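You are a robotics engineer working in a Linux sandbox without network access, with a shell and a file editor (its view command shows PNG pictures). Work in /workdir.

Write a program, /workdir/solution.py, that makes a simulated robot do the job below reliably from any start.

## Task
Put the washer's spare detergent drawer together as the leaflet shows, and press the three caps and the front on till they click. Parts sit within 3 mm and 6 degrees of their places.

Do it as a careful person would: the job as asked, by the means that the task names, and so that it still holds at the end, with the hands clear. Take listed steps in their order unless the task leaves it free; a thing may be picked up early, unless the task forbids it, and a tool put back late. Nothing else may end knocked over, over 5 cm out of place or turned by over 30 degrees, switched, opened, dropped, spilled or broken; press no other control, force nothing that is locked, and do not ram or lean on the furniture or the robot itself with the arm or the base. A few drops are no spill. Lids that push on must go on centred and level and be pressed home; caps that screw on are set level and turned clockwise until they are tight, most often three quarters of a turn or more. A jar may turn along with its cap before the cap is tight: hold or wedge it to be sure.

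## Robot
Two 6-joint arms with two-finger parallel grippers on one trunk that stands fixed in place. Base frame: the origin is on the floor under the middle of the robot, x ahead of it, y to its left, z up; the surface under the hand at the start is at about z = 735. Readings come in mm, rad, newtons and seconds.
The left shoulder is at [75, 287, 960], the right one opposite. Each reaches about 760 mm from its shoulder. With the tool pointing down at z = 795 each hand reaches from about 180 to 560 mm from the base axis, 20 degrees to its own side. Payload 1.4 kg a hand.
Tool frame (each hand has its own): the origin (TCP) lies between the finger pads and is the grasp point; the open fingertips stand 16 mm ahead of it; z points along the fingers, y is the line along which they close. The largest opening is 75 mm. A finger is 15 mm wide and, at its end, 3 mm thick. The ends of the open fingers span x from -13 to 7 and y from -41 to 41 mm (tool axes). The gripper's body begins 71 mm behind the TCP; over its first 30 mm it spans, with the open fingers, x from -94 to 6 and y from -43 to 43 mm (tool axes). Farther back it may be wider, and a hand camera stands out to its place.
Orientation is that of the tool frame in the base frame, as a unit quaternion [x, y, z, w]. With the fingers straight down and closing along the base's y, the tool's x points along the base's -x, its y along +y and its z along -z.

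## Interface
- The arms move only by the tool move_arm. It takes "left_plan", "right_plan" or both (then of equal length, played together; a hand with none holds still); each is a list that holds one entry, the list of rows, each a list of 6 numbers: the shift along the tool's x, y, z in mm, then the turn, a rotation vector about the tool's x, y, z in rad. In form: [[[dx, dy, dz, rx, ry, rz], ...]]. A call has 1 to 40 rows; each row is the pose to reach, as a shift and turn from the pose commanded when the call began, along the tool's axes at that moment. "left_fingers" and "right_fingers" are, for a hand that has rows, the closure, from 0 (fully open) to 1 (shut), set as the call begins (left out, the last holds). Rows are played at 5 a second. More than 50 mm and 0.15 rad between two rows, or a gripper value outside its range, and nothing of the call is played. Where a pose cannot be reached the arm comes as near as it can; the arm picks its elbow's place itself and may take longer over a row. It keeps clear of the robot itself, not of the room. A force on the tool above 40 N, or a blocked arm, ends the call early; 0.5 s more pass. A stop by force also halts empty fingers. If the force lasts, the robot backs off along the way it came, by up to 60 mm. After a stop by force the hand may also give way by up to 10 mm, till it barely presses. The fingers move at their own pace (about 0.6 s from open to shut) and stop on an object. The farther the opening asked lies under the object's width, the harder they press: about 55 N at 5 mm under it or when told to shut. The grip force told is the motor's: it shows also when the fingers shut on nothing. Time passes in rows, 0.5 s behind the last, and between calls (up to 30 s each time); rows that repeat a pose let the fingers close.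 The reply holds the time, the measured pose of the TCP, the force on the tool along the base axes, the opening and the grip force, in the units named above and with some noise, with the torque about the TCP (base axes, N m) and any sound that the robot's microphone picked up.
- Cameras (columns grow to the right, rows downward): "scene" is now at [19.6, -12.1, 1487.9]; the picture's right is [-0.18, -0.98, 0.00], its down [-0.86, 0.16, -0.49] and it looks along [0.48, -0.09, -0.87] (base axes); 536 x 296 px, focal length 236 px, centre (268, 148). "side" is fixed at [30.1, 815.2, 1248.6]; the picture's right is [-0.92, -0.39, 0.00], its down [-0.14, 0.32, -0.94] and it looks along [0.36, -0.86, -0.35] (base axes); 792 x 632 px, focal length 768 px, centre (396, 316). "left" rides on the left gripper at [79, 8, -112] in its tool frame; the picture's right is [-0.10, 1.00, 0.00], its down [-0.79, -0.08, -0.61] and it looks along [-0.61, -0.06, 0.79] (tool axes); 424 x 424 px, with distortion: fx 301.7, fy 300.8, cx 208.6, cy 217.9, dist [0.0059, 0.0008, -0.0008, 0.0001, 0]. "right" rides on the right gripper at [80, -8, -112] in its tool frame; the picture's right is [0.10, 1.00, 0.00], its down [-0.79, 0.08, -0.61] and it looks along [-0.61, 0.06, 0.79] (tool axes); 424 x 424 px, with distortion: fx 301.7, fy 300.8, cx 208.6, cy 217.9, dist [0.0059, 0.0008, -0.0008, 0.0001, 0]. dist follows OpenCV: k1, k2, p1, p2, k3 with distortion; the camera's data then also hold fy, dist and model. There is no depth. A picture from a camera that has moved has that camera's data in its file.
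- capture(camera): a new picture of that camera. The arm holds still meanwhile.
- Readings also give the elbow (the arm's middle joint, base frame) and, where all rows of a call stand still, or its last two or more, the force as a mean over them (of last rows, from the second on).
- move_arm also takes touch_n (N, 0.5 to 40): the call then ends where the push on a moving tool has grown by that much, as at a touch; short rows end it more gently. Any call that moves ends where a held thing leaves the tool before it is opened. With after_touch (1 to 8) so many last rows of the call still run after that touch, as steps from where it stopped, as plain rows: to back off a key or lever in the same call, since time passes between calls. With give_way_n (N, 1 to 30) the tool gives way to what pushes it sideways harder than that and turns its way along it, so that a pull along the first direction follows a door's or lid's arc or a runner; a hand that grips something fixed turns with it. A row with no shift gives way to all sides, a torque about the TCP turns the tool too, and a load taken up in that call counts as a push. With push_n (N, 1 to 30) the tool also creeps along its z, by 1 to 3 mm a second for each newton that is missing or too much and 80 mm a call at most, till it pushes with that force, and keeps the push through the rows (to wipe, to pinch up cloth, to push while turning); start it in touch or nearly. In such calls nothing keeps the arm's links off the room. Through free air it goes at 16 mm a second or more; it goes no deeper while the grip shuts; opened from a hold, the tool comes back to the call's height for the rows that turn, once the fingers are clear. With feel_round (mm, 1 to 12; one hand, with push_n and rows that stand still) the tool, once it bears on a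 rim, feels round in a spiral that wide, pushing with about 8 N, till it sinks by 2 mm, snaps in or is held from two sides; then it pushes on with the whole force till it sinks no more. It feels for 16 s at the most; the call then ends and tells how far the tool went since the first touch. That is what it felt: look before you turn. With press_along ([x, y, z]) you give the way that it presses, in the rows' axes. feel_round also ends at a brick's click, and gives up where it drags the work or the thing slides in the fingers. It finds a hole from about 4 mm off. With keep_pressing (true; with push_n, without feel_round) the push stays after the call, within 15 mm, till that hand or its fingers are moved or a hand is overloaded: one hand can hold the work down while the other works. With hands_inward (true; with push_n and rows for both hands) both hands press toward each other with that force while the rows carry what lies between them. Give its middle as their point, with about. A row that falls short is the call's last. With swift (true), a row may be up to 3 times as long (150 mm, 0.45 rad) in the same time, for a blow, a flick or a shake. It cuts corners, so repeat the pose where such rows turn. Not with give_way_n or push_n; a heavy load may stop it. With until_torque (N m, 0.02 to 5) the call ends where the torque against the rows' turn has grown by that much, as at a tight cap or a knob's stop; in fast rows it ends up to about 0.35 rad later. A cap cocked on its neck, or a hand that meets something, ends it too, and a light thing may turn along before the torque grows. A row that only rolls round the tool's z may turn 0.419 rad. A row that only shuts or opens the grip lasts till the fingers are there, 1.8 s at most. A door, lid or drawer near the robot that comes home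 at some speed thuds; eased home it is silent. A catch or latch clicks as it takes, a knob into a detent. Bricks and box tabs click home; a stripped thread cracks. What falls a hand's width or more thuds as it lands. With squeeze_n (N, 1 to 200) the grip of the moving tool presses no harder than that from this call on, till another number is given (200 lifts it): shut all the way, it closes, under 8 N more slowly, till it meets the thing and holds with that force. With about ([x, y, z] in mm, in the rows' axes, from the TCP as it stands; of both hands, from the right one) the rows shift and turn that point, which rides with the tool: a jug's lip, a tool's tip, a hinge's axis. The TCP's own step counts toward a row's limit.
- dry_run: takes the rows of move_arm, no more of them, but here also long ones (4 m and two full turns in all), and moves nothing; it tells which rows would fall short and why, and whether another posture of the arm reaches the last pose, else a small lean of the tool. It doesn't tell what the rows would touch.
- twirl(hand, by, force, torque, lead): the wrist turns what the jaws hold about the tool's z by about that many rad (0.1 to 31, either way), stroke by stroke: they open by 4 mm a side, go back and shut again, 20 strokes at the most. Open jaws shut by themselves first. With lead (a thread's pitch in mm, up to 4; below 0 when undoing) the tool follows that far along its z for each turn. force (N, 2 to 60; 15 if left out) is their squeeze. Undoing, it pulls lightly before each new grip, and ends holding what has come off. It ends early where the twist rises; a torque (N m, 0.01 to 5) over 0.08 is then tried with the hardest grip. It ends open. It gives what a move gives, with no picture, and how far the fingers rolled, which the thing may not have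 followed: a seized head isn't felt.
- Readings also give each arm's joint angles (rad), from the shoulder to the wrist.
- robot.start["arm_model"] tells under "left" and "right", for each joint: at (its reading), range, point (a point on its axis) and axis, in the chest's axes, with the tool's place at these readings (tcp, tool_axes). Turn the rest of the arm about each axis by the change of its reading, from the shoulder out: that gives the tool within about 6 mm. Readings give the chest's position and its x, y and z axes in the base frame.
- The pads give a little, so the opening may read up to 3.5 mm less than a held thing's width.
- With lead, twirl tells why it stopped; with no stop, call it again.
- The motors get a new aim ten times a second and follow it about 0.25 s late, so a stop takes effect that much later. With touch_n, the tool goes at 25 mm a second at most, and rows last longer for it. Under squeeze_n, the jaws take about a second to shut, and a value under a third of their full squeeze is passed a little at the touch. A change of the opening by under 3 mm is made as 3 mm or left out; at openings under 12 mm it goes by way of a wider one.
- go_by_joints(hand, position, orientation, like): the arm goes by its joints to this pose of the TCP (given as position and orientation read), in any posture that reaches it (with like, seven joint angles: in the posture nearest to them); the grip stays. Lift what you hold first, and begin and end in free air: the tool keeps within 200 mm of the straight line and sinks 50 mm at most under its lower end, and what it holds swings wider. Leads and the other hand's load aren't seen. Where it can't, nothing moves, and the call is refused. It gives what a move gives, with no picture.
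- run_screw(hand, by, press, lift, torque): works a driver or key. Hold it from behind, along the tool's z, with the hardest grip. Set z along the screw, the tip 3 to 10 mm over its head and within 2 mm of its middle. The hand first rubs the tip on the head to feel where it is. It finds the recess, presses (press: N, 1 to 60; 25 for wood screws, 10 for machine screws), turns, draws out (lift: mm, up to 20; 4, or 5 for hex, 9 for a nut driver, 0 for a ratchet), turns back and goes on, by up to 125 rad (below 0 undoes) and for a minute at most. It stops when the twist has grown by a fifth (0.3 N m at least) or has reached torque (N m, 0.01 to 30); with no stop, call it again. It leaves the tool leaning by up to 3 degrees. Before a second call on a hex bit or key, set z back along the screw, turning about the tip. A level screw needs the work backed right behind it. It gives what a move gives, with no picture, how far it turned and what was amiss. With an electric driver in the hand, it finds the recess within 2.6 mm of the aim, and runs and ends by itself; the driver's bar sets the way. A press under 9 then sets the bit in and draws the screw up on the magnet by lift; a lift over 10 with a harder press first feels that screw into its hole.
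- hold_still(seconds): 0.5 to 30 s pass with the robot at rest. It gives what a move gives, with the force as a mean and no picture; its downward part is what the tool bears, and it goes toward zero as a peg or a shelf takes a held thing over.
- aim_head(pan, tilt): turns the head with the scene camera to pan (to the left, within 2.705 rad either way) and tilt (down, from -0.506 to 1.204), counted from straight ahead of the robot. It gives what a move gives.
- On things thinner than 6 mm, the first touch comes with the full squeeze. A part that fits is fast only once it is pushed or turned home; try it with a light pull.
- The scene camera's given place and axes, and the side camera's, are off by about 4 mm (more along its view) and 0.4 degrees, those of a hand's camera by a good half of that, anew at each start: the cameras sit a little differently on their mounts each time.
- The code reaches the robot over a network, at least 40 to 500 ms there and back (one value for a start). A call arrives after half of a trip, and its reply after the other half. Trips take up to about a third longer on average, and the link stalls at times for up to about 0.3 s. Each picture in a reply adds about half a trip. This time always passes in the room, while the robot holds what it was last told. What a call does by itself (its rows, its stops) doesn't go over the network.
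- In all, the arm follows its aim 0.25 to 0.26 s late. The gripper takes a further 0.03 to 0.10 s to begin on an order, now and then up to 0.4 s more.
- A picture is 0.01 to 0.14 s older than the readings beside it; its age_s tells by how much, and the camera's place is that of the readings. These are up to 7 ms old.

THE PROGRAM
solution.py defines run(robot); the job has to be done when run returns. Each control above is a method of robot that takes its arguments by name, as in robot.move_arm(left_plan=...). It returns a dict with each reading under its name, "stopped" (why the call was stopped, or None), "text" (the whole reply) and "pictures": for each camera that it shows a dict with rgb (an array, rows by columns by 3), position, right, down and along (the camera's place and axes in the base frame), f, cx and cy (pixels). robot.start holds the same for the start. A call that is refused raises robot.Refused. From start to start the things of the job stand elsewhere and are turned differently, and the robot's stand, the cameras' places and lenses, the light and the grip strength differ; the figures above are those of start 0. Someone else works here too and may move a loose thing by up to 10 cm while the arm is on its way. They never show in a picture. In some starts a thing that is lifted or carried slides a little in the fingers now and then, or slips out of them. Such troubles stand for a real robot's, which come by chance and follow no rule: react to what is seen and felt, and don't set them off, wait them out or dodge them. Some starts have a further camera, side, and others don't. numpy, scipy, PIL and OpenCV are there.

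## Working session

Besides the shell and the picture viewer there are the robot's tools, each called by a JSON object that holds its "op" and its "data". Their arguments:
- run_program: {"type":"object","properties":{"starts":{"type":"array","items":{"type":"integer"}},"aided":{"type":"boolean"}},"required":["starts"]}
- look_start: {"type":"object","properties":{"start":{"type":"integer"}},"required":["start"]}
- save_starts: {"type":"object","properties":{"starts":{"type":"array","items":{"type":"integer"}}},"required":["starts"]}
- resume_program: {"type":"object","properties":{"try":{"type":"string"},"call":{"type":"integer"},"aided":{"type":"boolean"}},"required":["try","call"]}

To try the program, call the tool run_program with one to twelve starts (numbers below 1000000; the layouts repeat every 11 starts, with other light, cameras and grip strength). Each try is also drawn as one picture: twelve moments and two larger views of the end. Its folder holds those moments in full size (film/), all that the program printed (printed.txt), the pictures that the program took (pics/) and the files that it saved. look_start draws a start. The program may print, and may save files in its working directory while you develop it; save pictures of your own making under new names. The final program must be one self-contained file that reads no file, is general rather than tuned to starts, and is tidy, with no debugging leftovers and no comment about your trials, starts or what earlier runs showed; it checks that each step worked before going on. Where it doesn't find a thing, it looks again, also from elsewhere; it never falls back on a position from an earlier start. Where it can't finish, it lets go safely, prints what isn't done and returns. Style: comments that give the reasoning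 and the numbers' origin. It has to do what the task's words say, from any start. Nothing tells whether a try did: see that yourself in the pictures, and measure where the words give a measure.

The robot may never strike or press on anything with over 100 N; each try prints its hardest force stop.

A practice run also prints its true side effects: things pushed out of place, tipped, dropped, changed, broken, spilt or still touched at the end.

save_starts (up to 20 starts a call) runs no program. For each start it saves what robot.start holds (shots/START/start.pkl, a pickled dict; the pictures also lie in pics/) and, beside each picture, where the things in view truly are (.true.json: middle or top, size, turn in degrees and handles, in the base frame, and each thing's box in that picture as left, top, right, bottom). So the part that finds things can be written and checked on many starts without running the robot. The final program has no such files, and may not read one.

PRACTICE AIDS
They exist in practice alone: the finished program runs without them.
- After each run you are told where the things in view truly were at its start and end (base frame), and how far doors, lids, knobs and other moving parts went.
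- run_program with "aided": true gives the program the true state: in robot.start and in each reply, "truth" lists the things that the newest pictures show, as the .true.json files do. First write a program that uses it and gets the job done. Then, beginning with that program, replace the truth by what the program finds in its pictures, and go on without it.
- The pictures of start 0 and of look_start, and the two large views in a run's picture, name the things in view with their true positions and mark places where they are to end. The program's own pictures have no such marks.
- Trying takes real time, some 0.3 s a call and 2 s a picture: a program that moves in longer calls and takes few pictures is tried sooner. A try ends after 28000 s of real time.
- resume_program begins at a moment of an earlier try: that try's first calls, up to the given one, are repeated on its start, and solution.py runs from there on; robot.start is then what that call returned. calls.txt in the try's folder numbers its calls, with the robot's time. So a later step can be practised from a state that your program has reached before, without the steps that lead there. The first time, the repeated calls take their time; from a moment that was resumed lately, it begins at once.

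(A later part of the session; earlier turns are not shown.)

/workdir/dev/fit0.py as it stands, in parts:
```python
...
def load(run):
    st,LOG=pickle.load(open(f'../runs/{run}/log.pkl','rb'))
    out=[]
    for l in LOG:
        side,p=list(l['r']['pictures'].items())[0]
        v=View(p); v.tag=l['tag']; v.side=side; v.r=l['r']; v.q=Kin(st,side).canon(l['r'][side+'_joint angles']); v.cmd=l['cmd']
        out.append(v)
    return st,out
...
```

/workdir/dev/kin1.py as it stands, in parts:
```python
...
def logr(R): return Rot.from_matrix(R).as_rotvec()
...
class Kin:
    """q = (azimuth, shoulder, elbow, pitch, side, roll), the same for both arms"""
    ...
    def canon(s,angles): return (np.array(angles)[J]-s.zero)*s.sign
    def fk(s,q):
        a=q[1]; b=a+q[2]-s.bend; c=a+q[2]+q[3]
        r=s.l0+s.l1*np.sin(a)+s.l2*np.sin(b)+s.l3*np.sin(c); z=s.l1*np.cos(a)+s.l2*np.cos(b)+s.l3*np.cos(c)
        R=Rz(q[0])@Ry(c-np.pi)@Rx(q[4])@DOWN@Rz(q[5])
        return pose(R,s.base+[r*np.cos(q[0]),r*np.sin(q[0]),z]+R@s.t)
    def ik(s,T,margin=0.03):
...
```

View /workdir/m.png

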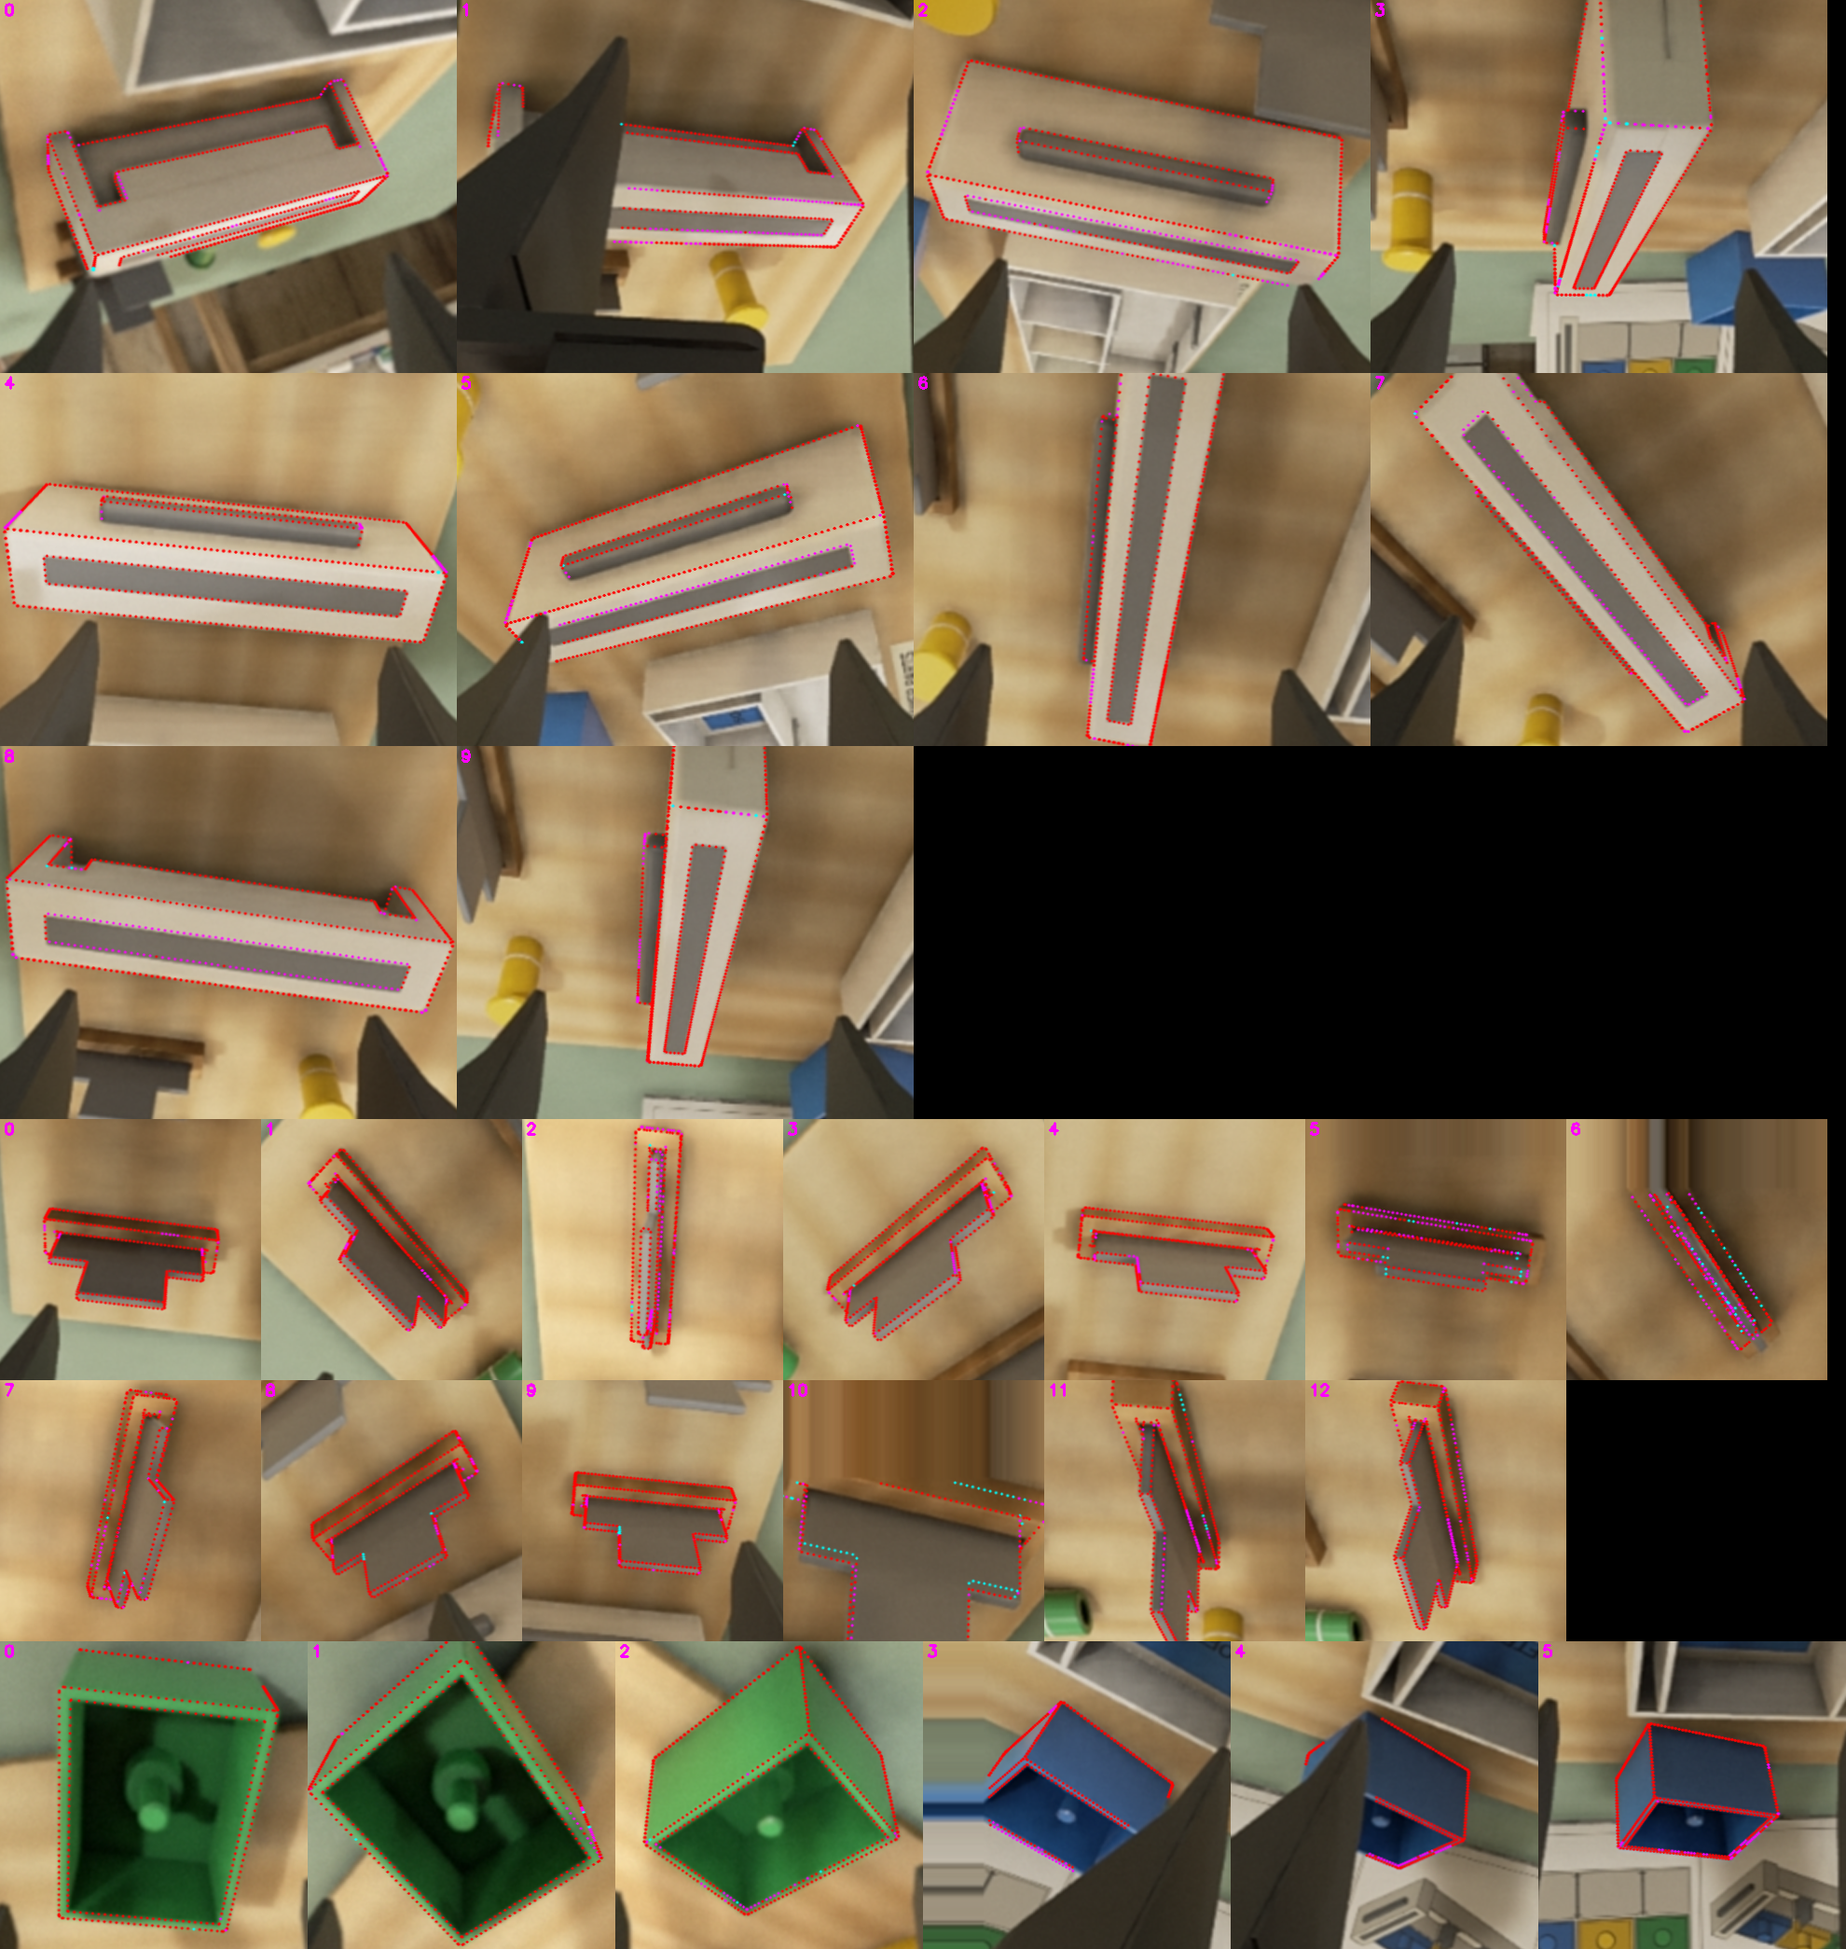

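```bash
cd /workdir/dev; cat > t.py <<'E'
from kin1 import *
X=[];Y=[];S=[]
for run in('004_start4','005_start4'):
    st,LOG=pickle.load(open(f'../runs/{run}/log.pkl','rb'))
    for l in LOG:
        if l['tag']=='grip': continue
        s=l['side']; k=Kin(st,s); r=l['r']; q=k.canon(r[s+'_joint angles']); qc=k.ik(l['cmd'],-1)
        T=k.fk(q); Jm=[]
        for i in range(6):
            T2=k.fk(q+np.eye(6)[i]*1e-5); Jm.append(np.r_[(T2[:3,3]-T[:3,3])/1000,logr(T2[:3,:3]@T[:3,:3].T)]/1e-5)
        tau=np.array(Jm)@np.r_[r.get(s+'_mean force',r[s+'_wrist_force']),r[s+'_moment']]
        X.append(q-qc); Y.append(tau); S.append(s)
X=np.array(X);Y=np.array(Y);S=np.array(S)
for s in('left','right'):
  for j in range(6):
    m=S==s; a=np.polyfit(X[m,j],Y[m,j],1); print(s,j,a, 'res',np.std(Y[m,j]-np.polyval(a,X[m,j])).round(3),'mean|e|',np.degrees(np.abs(X[m,j]).mean()).round(2))
E
python3 t.py
```

```text
left 0 [35.398 -0.055] res 0.164 mean|e| 0.25
left 1 [-18.993   0.287] res 0.39 mean|e| 1.0
left 2 [69.05   0.011] res 0.589 mean|e| 0.95
left 3 [-21.065   0.186] res 0.912 mean|e| 0.8
left 4 [ 6.6   -0.001] res 0.084 mean|e| 0.54
left 5 [-0.005 -0.007] res 0.06 mean|e| 0.56
right 0 [23.195  0.029] res 0.174 mean|e| 0.32
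right 1 [-20.688   0.094] res 0.271 mean|e| 1.16
right 2 [70.033 -0.179] res 0.55 mean|e| 0.94
right 3 [-54.731   0.173] res 0.607 mean|e| 0.77
right 4 [0.822 0.021] res 0.077 mean|e| 0.69
right 5 [ 1.159 -0.007] res 0.129 mean|e| 0.67
```

```bash
cd /workdir/dev; cat > t.py <<'E'
from kin1 import *
from scipy.optimize import least_squares
Dt=[]
for run in('004_start4','005_start4'):
    st,LOG=pickle.load(open(f'../runs/{run}/log.pkl','rb'))
    for l in LOG:
        if l['tag']=='grip': continue
        s=l['side']; k=Kin(st,s); r=l['r']; q=k.canon(r[s+'_joint angles']); qc=k.ik(l['cmd'],-1)
        T=k.fk(q); Jm=[]
        for i in range(6):
            T2=k.fk(q+np.eye(6)[i]*1e-5); Jm.append(np.r_[(T2[:3,3]-T[:3,3])/1000,logr(T2[:3,:3]@T[:3,:3].T)]/1e-5)
        Dt.append((np.array(Jm),q-qc,np.r_[r.get(s+'_mean force',r[s+'_wrist_force']),r[s+'_moment']]))
def pred(K,Jt,e,mode):
    tau=K[:6]*e
    if mode==0:
        F=np.linalg.solve(Jt[:,:3].T@Jt[:,:3]+K[6]**2*np.eye(3),Jt[:,:3].T@tau); return F
    w=np.linalg.solve(Jt.T@Jt+K[6]**2*np.eye(6),Jt.T@tau); return w[:3]
for mode in(0,1):
    r=least_squares(lambda K:np.concatenate([pred(K,Jt,e,mode)-w[:3] for Jt,e,w in Dt]),[80,80,80,10,10,10,0.02])
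    print(mode,r.x,np.std(r.fun))
K=r.x
for Jt,e,w in Dt[:40:2]: print(np.degrees(e).round(2),w,np.linalg.solve(Jt,np.array([80,80,80,10,10,10])*e).round(2),(Jt@w).round(2))
E
python3 t.py
```

```text
0 [  46.013   37.088  176.289   15.906   11.779 -153.131   -0.252] 1.089138314512996
1 [27.604 28.707 26.64  -0.103 -0.836  3.319  0.062] 0.8962586058319687
[ 0.24 -1.35  1.16  0.92  0.69 -0.38] [-4.92 -3.34 -1.3   0.    0.09  0.05] [-18.1  -12.82  -4.4    3.15  -4.18   0.03] [ 0.18  1.02  1.94  1.52  0.1  -0.06]
[-0.35 -1.96  2.2  -1.24 -0.58  0.55] [-6.25 -5.55 -1.6  -0.02 -0.06 -0.05] [-58.45 -50.03 -20.72  11.18 -14.69   3.25] [-0.53  1.37  2.15  1.95 -0.03  0.39]
[ 0.22  1.29 -0.95  1.04 -0.95 -0.77] [ 4.3   0.76 -0.08 -0.04  0.03  0.03] [13.23  0.95  0.95 -0.53  3.41  0.55] [ 0.12 -0.37 -1.43 -1.03  0.02 -0.17]
[ 0.33  1.7  -1.17  0.93  0.5  -0.78] [ 5.39  0.93  0.14  0.06  0.02 -0.01] [20.93  3.22  1.65 -0.7   5.12  0.92] [-0.09 -0.6  -1.68 -1.29  0.12  0.2 ]
[-0.13  1.2  -1.06  1.16  0.54  0.55] [ 3.61  0.43  0.16  0.05  0.07 -0.03] [12.    2.96  1.15 -0.61  3.15 -0.21] [-0.18 -0.34 -1.26 -0.81 -0.02  0.07]
[-0.09 -0.96  1.02 -0.5  -0.58  1.09] [-5.12  0.59  0.04 -0.04 -0.06 -0.03] [-14.1    2.48  -1.78  -0.65  -3.41  -0.53] [-0.    0.45  1.56  1.17 -0.07 -0.11]
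[ 0.38  1.2  -0.6   0.58 -0.7   0.66] [ 4.39  0.44  0.08 -0.04  0.05 -0.02] [10.74  0.5  -0.17 -0.13  2.73 -0.14] [ 0.34 -0.43 -1.43 -1.01  0.1  -0.1 ]
[ 0.03 -1.04  0.91  0.88 -0.74  0.47] [-3.75  2.91 -0.86  0.04  0.1  -0.08] [-9.57  8.45 -1.25 -2.01 -2.19 -0.17] [-0.13  0.83  1.79  1.28 -0.08  0.1 ]
[ 0.47  1.19 -0.55 -0.44  0.3  -0.64] [ 4.37 -1.35 -0.64  0.01 -0.06  0.06] [ 9.65 -1.82 -1.69  0.61  2.24  0.36] [ 0.02 -0.41 -1.54 -1.18  0.04  0.03]
[ 0.06 -1.06  0.47 -0.16  0.49 -0.71] [-5.12  0.27 -0.39  0.05 -0.06  0.06] [-10.13   0.3    0.4   -0.03  -2.48   0.12] [ 0.09  0.7   1.69  1.2   0.08 -0.03]
[-0.05 -1.25  1.1   1.28  0.71 -0.51] [-6.37  2.01 -2.24  0.01  0.08  0.04] [-22.75   5.97  -8.45  -1.66  -5.1    0.67] [ 0.03  1.01  1.97  1.64 -0.01 -0.08]
[ 0.05  1.09 -1.02 -0.65 -0.69  0.29] [ 3.63 -2.26  0.62 -0.02  0.01 -0.05] [11.13 -8.42  4.14  2.01  2.77 -0.1 ] [ 0.16 -0.33 -1.29 -1.05  0.05  0.05]
[-0.23  1.36 -0.86  0.91  0.43  0.68] [ 3.5  -3.2   0.26  0.07  0.01 -0.01] [10.49 -8.18  1.32  2.13  2.57 -0.47] [-0.12 -0.37 -1.49 -1.06 -0.   -0.13]
[ 0.37 -0.13  0.89 -0.19 -0.65 -0.75] [-1.33  2.19 -1.02 -0.08  0.03  0.01] [-3.87  5.59 -2.83 -1.36 -1.12 -0.39] [ 0.41  0.54  1.07  0.6   0.04 -0.15]
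[-0.21  1.37 -0.74  0.79  0.35  0.63] [ 3.97 -2.43 -0.6   0.1   0.   -0.01] [10.13 -6.24 -1.38  1.48  2.36 -0.56] [ 0.1  -0.27 -1.43 -0.98  0.14 -0.09]
[ 0.41 -2.13  2.1   0.59  0.45  0.58] [-2.39  3.2   1.03  0.05  0.02 -0.02] [-13.92  20.54   3.46  -3.26  -2.33  -0.47] [ 0.05 -0.02  1.    0.64  0.05 -0.01]
[-0.13  0.9   1.22 -0.78 -0.5   0.53] [-0.4   0.01 -2.15 -0.01 -0.05 -0.05] [-3.79  2.69 -6.2  -1.05 -1.21 -0.05] [-0.15  0.85  0.7   0.16 -0.01  0.06]
[-0.22 -0.48  1.01 -0.68 -0.74 -0.57] [-3.2   2.   -1.7  -0.08 -0.03  0.04] [-8.6   5.43 -3.34 -1.67 -2.15  0.15] [-0.14  0.88  1.6   0.92 -0.08 -0.01]
[-0.36 -1.18  1.13 -0.98 -0.69 -0.75] [-3.9   2.   -1.2  -0.03 -0.04  0.02] [-12.76   7.81  -3.03  -2.25  -3.17   0.12] [-0.3   0.73  1.63  1.05 -0.11  0.02]
[ 0.07  0.21 -0.25  0.52  0.58  0.47] [ 0.7   0.2  -0.4   0.04  0.02 -0.03] [ 2.69 -1.64  0.96  0.59  0.67 -0.05] [ 0.22  0.17  0.02 -0.04  0.11  0.06]
```

```bash
cd /workdir; ls -la . dev runs shots | head -100; cat dev/kin1.py
```

```text
.:
total 15652
drwxr-xr-x  7 agent agent    4096 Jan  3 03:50 .
drwxr-xr-x 22 root  root     4096 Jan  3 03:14 ..
drwxr-xr-x  2 agent agent    4096 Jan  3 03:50 dev
-rw-r--r--  1 agent agent 4083906 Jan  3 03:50 m.png
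-rw-r--r--  1 agent agent 4690269 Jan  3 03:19 m_scene.png
-rw-r--r--  1 agent agent 5179241 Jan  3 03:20 m_side.png
drwxr-xr-x  2 agent agent    4096 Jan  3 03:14 pics
drwxr-xr-x  6 agent agent    4096 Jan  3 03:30 runs
drwxr-xr-x 22 agent agent    4096 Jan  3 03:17 shots
-rw-r--r--  1 agent agent    7213 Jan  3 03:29 solution.py
drwxr-xr-x  3 agent agent    4096 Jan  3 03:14 start0
-rw-r--r--  1 agent agent     718 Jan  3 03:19 tl.py
-rw-r--r--  1 agent agent  883979 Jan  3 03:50 y.png
-rw-r--r--  1 agent agent 1138235 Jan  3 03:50 z.png

dev:
total 112
drwxr-xr-x 2 agent agent  4096 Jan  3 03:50 .
drwxr-xr-x 7 agent agent  4096 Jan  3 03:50 ..
-rw-r--r-- 1 agent agent 40210 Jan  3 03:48 cal4.pkl
-rw-r--r-- 1 agent agent  7997 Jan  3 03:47 fit0.py
-rw-r--r-- 1 agent agent  2091 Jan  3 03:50 front.pkl
-rw-r--r-- 1 agent agent  1364 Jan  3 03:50 ins.pkl
-rw-r--r-- 1 agent agent  4044 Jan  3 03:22 kin0.py
-rw-r--r-- 1 agent agent  4248 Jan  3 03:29 kin1.py
-rw-r--r-- 1 agent agent  1374 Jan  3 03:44 m_shell.py
-rw-r--r-- 1 agent agent   819 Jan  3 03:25 mont.py
-rw-r--r-- 1 agent agent  7322 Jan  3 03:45 shellC.pkl
-rw-r--r-- 1 agent agent  4567 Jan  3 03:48 shellfit.pkl
-rw-r--r-- 1 agent agent  1114 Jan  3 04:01 t.py
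-rw-r--r-- 1 agent agent  2032 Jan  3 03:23 x1.py
-rw-r--r-- 1 agent agent  2965 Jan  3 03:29 x2.py

runs:
total 24
drwxr-xr-x 6 agent agent 4096 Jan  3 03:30 .
drwxr-xr-x 7 agent agent 4096 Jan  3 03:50 ..
drwxr-xr-x 3 agent agent 4096 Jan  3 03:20 002_start4
drwxr-xr-x 4 agent agent 4096 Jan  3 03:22 003_start4
drwxr-xr-x 4 agent agent 4096 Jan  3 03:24 004_start4
drwxr-xr-x 4 agent agent 4096 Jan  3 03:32 005_start4

shots:
total 88
drwxr-xr-x 22 agent agent 4096 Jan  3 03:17 .
drwxr-xr-x  7 agent agent 4096 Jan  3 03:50 ..
drwxr-xr-x  3 agent agent 4096 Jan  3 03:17 0
drwxr-xr-x  3 agent agent 4096 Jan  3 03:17 1
drwxr-xr-x  3 agent agent 4096 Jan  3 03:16 10
drwxr-xr-x  3 agent agent 4096 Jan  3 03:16 11
drwxr-xr-x  3 agent agent 4096 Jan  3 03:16 12
drwxr-xr-x  3 agent agent 4096 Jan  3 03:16 13
drwxr-xr-x  3 agent agent 4096 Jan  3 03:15 14
drwxr-xr-x  3 agent agent 4096 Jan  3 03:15 15
drwxr-xr-x  3 agent agent 4096 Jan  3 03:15 16
drwxr-xr-x  3 agent agent 4096 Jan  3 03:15 17
drwxr-xr-x  3 agent agent 4096 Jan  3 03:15 18
drwxr-xr-x  3 agent agent 4096 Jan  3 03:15 19
drwxr-xr-x  3 agent agent 4096 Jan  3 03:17 2
drwxr-xr-x  3 agent agent 4096 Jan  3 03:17 3
drwxr-xr-x  3 agent agent 4096 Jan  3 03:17 4
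drwxr-xr-x  3 agent agent 4096 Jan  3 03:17 5
drwxr-xr-x  3 agent agent 4096 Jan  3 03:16 6
drwxr-xr-x  3 agent agent 4096 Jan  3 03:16 7
drwxr-xr-x  3 agent agent 4096 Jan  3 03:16 8
drwxr-xr-x  3 agent agent 4096 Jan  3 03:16 9
import numpy as np, pickle, cv2, time
from scipy.spatial.transform import Rotation as Rot
np.set_printoptions(suppress=True,linewidth=200,precision=3)
def rotv(v): return cv2.Rodrigues(np.array(v,float))[0]
def logr(R): return Rot.from_matrix(R).as_rotvec()
def pose(R=None,p=(0,0,0)):
    T=np.eye(4)
    if R is not None: T[:3,:3]=R
    T[:3,3]=p
    return T
def inv(T):
    return pose(T[:3,:3].T,-T[:3,:3].T@T[:3,3])
def Rx(a): return rotv([a,0,0])
def Ry(a): return rotv([0,a,0])
def Rz(a): return rotv([0,0,a])
DOWN=np.diag([-1.,1,-1])
D=np.radians
J=[0,1,3,4,5,6]
class Kin:
    """q = (azimuth, shoulder, elbow, pitch, side, roll), the same for both arms"""
    def __init__(s,start,side):
        m=start['arm_model'][side]
        s.sign=np.array([-1,1,1,1,1,-1.]) if side=='left' else np.array([1,1,1,1,-1,1.])
        s.zero=np.array([0,0,0,0,np.pi/2,0])
        s.rng=np.sort((np.array(m['range'])[J]-s.zero[:,None])*s.sign[:,None],axis=1)
        s.base=np.array([60,300 if side=='left' else -300,960.])
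        s.l0,s.l1,s.l2,s.l3,s.bend=20.,264.,252.24,74.,0.24017
        s.t=np.array([44.0,0,166.2])
    def canon(s,angles): return (np.array(angles)[J]-s.zero)*s.sign
    def fk(s,q):
        a=q[1]; b=a+q[2]-s.bend; c=a+q[2]+q[3]
        r=s.l0+s.l1*np.sin(a)+s.l2*np.sin(b)+s.l3*np.sin(c); z=s.l1*np.cos(a)+s.l2*np.cos(b)+s.l3*np.cos(c)
        R=Rz(q[0])@Ry(c-np.pi)@Rx(q[4])@DOWN@Rz(q[5])
        return pose(R,s.base+[r*np.cos(q[0]),r*np.sin(q[0]),z]+R@s.t)
    def ik(s,T,margin=0.03):
        R=T[:3,:3]; W=T[:3,3]-R@s.t-s.base
        f=np.arctan2(W[1],W[0]); M=Rz(-f)@R
        w=np.arcsin(np.clip(M[1,2],-1,1)); c=np.arctan2(M[0,2],M[2,2])%(2*np.pi)
        roll=np.arctan2(M[1,0],M[1,1])
        r=np.hypot(W[0],W[1])-s.l0-s.l3*np.sin(c); z=W[2]-s.l3*np.cos(c)
        k=(r*r+z*z-s.l1**2-s.l2**2)/(2*s.l1*s.l2)
        if abs(k)>0.995: return None
        e=np.arccos(k); a=np.arctan2(r,z)-np.arctan2(s.l2*np.sin(e),s.l1+s.l2*np.cos(e))
        q=np.array([f,a,e+s.bend,c-a-e-s.bend,w,roll])
        if (q<s.rng[:,0]+margin).any() or (q>s.rng[:,1]-margin).any(): return None
        return q
def read_pose(r,side): return pose(Rot.from_quat(r[side+'_orientation']).as_matrix(),r[side+'_position'])
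def cam_pose(p): return pose(Rot.from_matrix(np.array([p['right'],p['down'],p['along']]).T).as_matrix(),p['position'])
class Arm:
    def __init__(s,robot,side,start=None):
        s.robot=robot; s.side=side; s.kin=Kin(start or robot.start,side)
        s.r=robot.start; s.cmd=read_pose(s.r,side)
        s.cam=None
        if side in s.r['pictures']: s.cam=inv(s.cmd)@cam_pose(s.r['pictures'][side])
    @property
    def T(s): return read_pose(s.r,s.side)
    @property
    def q(s): return s.kin.canon(s.r[s.side+'_joint angles'])
    def rows(s,Ts):
        I=inv(s.cmd)
        return [[*map(float,(I@T)[:3,3]),*map(float,logr((I@T)[:3,:3]))] for T in Ts]
    def play(s,Ts,fingers=None,**kw):
        for i in range(0,len(Ts),40):
            part=Ts[i:i+40]
            a={s.side+'_plan':[s.rows(part)]}
            if fingers is not None: a[s.side+'_fingers']=fingers
            s.r=s.robot.move_arm(**a,**kw); s.cmd=part[-1].copy()
            if s.r['stopped']: print('STOP',s.r['stopped']); break
        return s.r
    def line(s,T,step=30,rstep=0.1,hold=2,**kw):
        d=T[:3,3]-s.cmd[:3,3]; w=logr(T[:3,:3]@s.cmd[:3,:3].T)
        n=max(1,int(np.ceil(max(np.linalg.norm(d)/step,np.linalg.norm(w)/rstep))))
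        return s.play([pose(rotv(w*k/n)@s.cmd[:3,:3],s.cmd[:3,3]+d*k/n) for k in range(1,n+1)]+[T]*hold,**kw)
    def joint(s,T,hold=2,**kw):
        q0=s.kin.ik(s.cmd,-1); q1=s.kin.ik(T)
        if q1 is None: print('unreachable'); return None
        if q0 is None: q0=s.q
        n=1
        while True:
            Ts=[s.cmd]+[s.kin.fk(q0+(q1-q0)*k/n) for k in range(1,n+1)]
            if all(np.linalg.norm(a[:3,3]-b[:3,3])<40 and np.linalg.norm(logr(a[:3,:3].T@b[:3,:3]))<0.13 for a,b in zip(Ts,Ts[1:])): break
            n+=1
        return s.play(Ts[1:]+[T]*hold,**kw)
    def aim(s,target,R,dist,px=(208,130)):
        v=np.array([(px[0]-208.6)/301.7,(px[1]-217.9)/300.8,1]); v/=np.linalg.norm(v)
        pt=s.cam[:3,:3]@v*dist+s.cam[:3,3]
        return pose(R,np.array(target)-R@pt)
```

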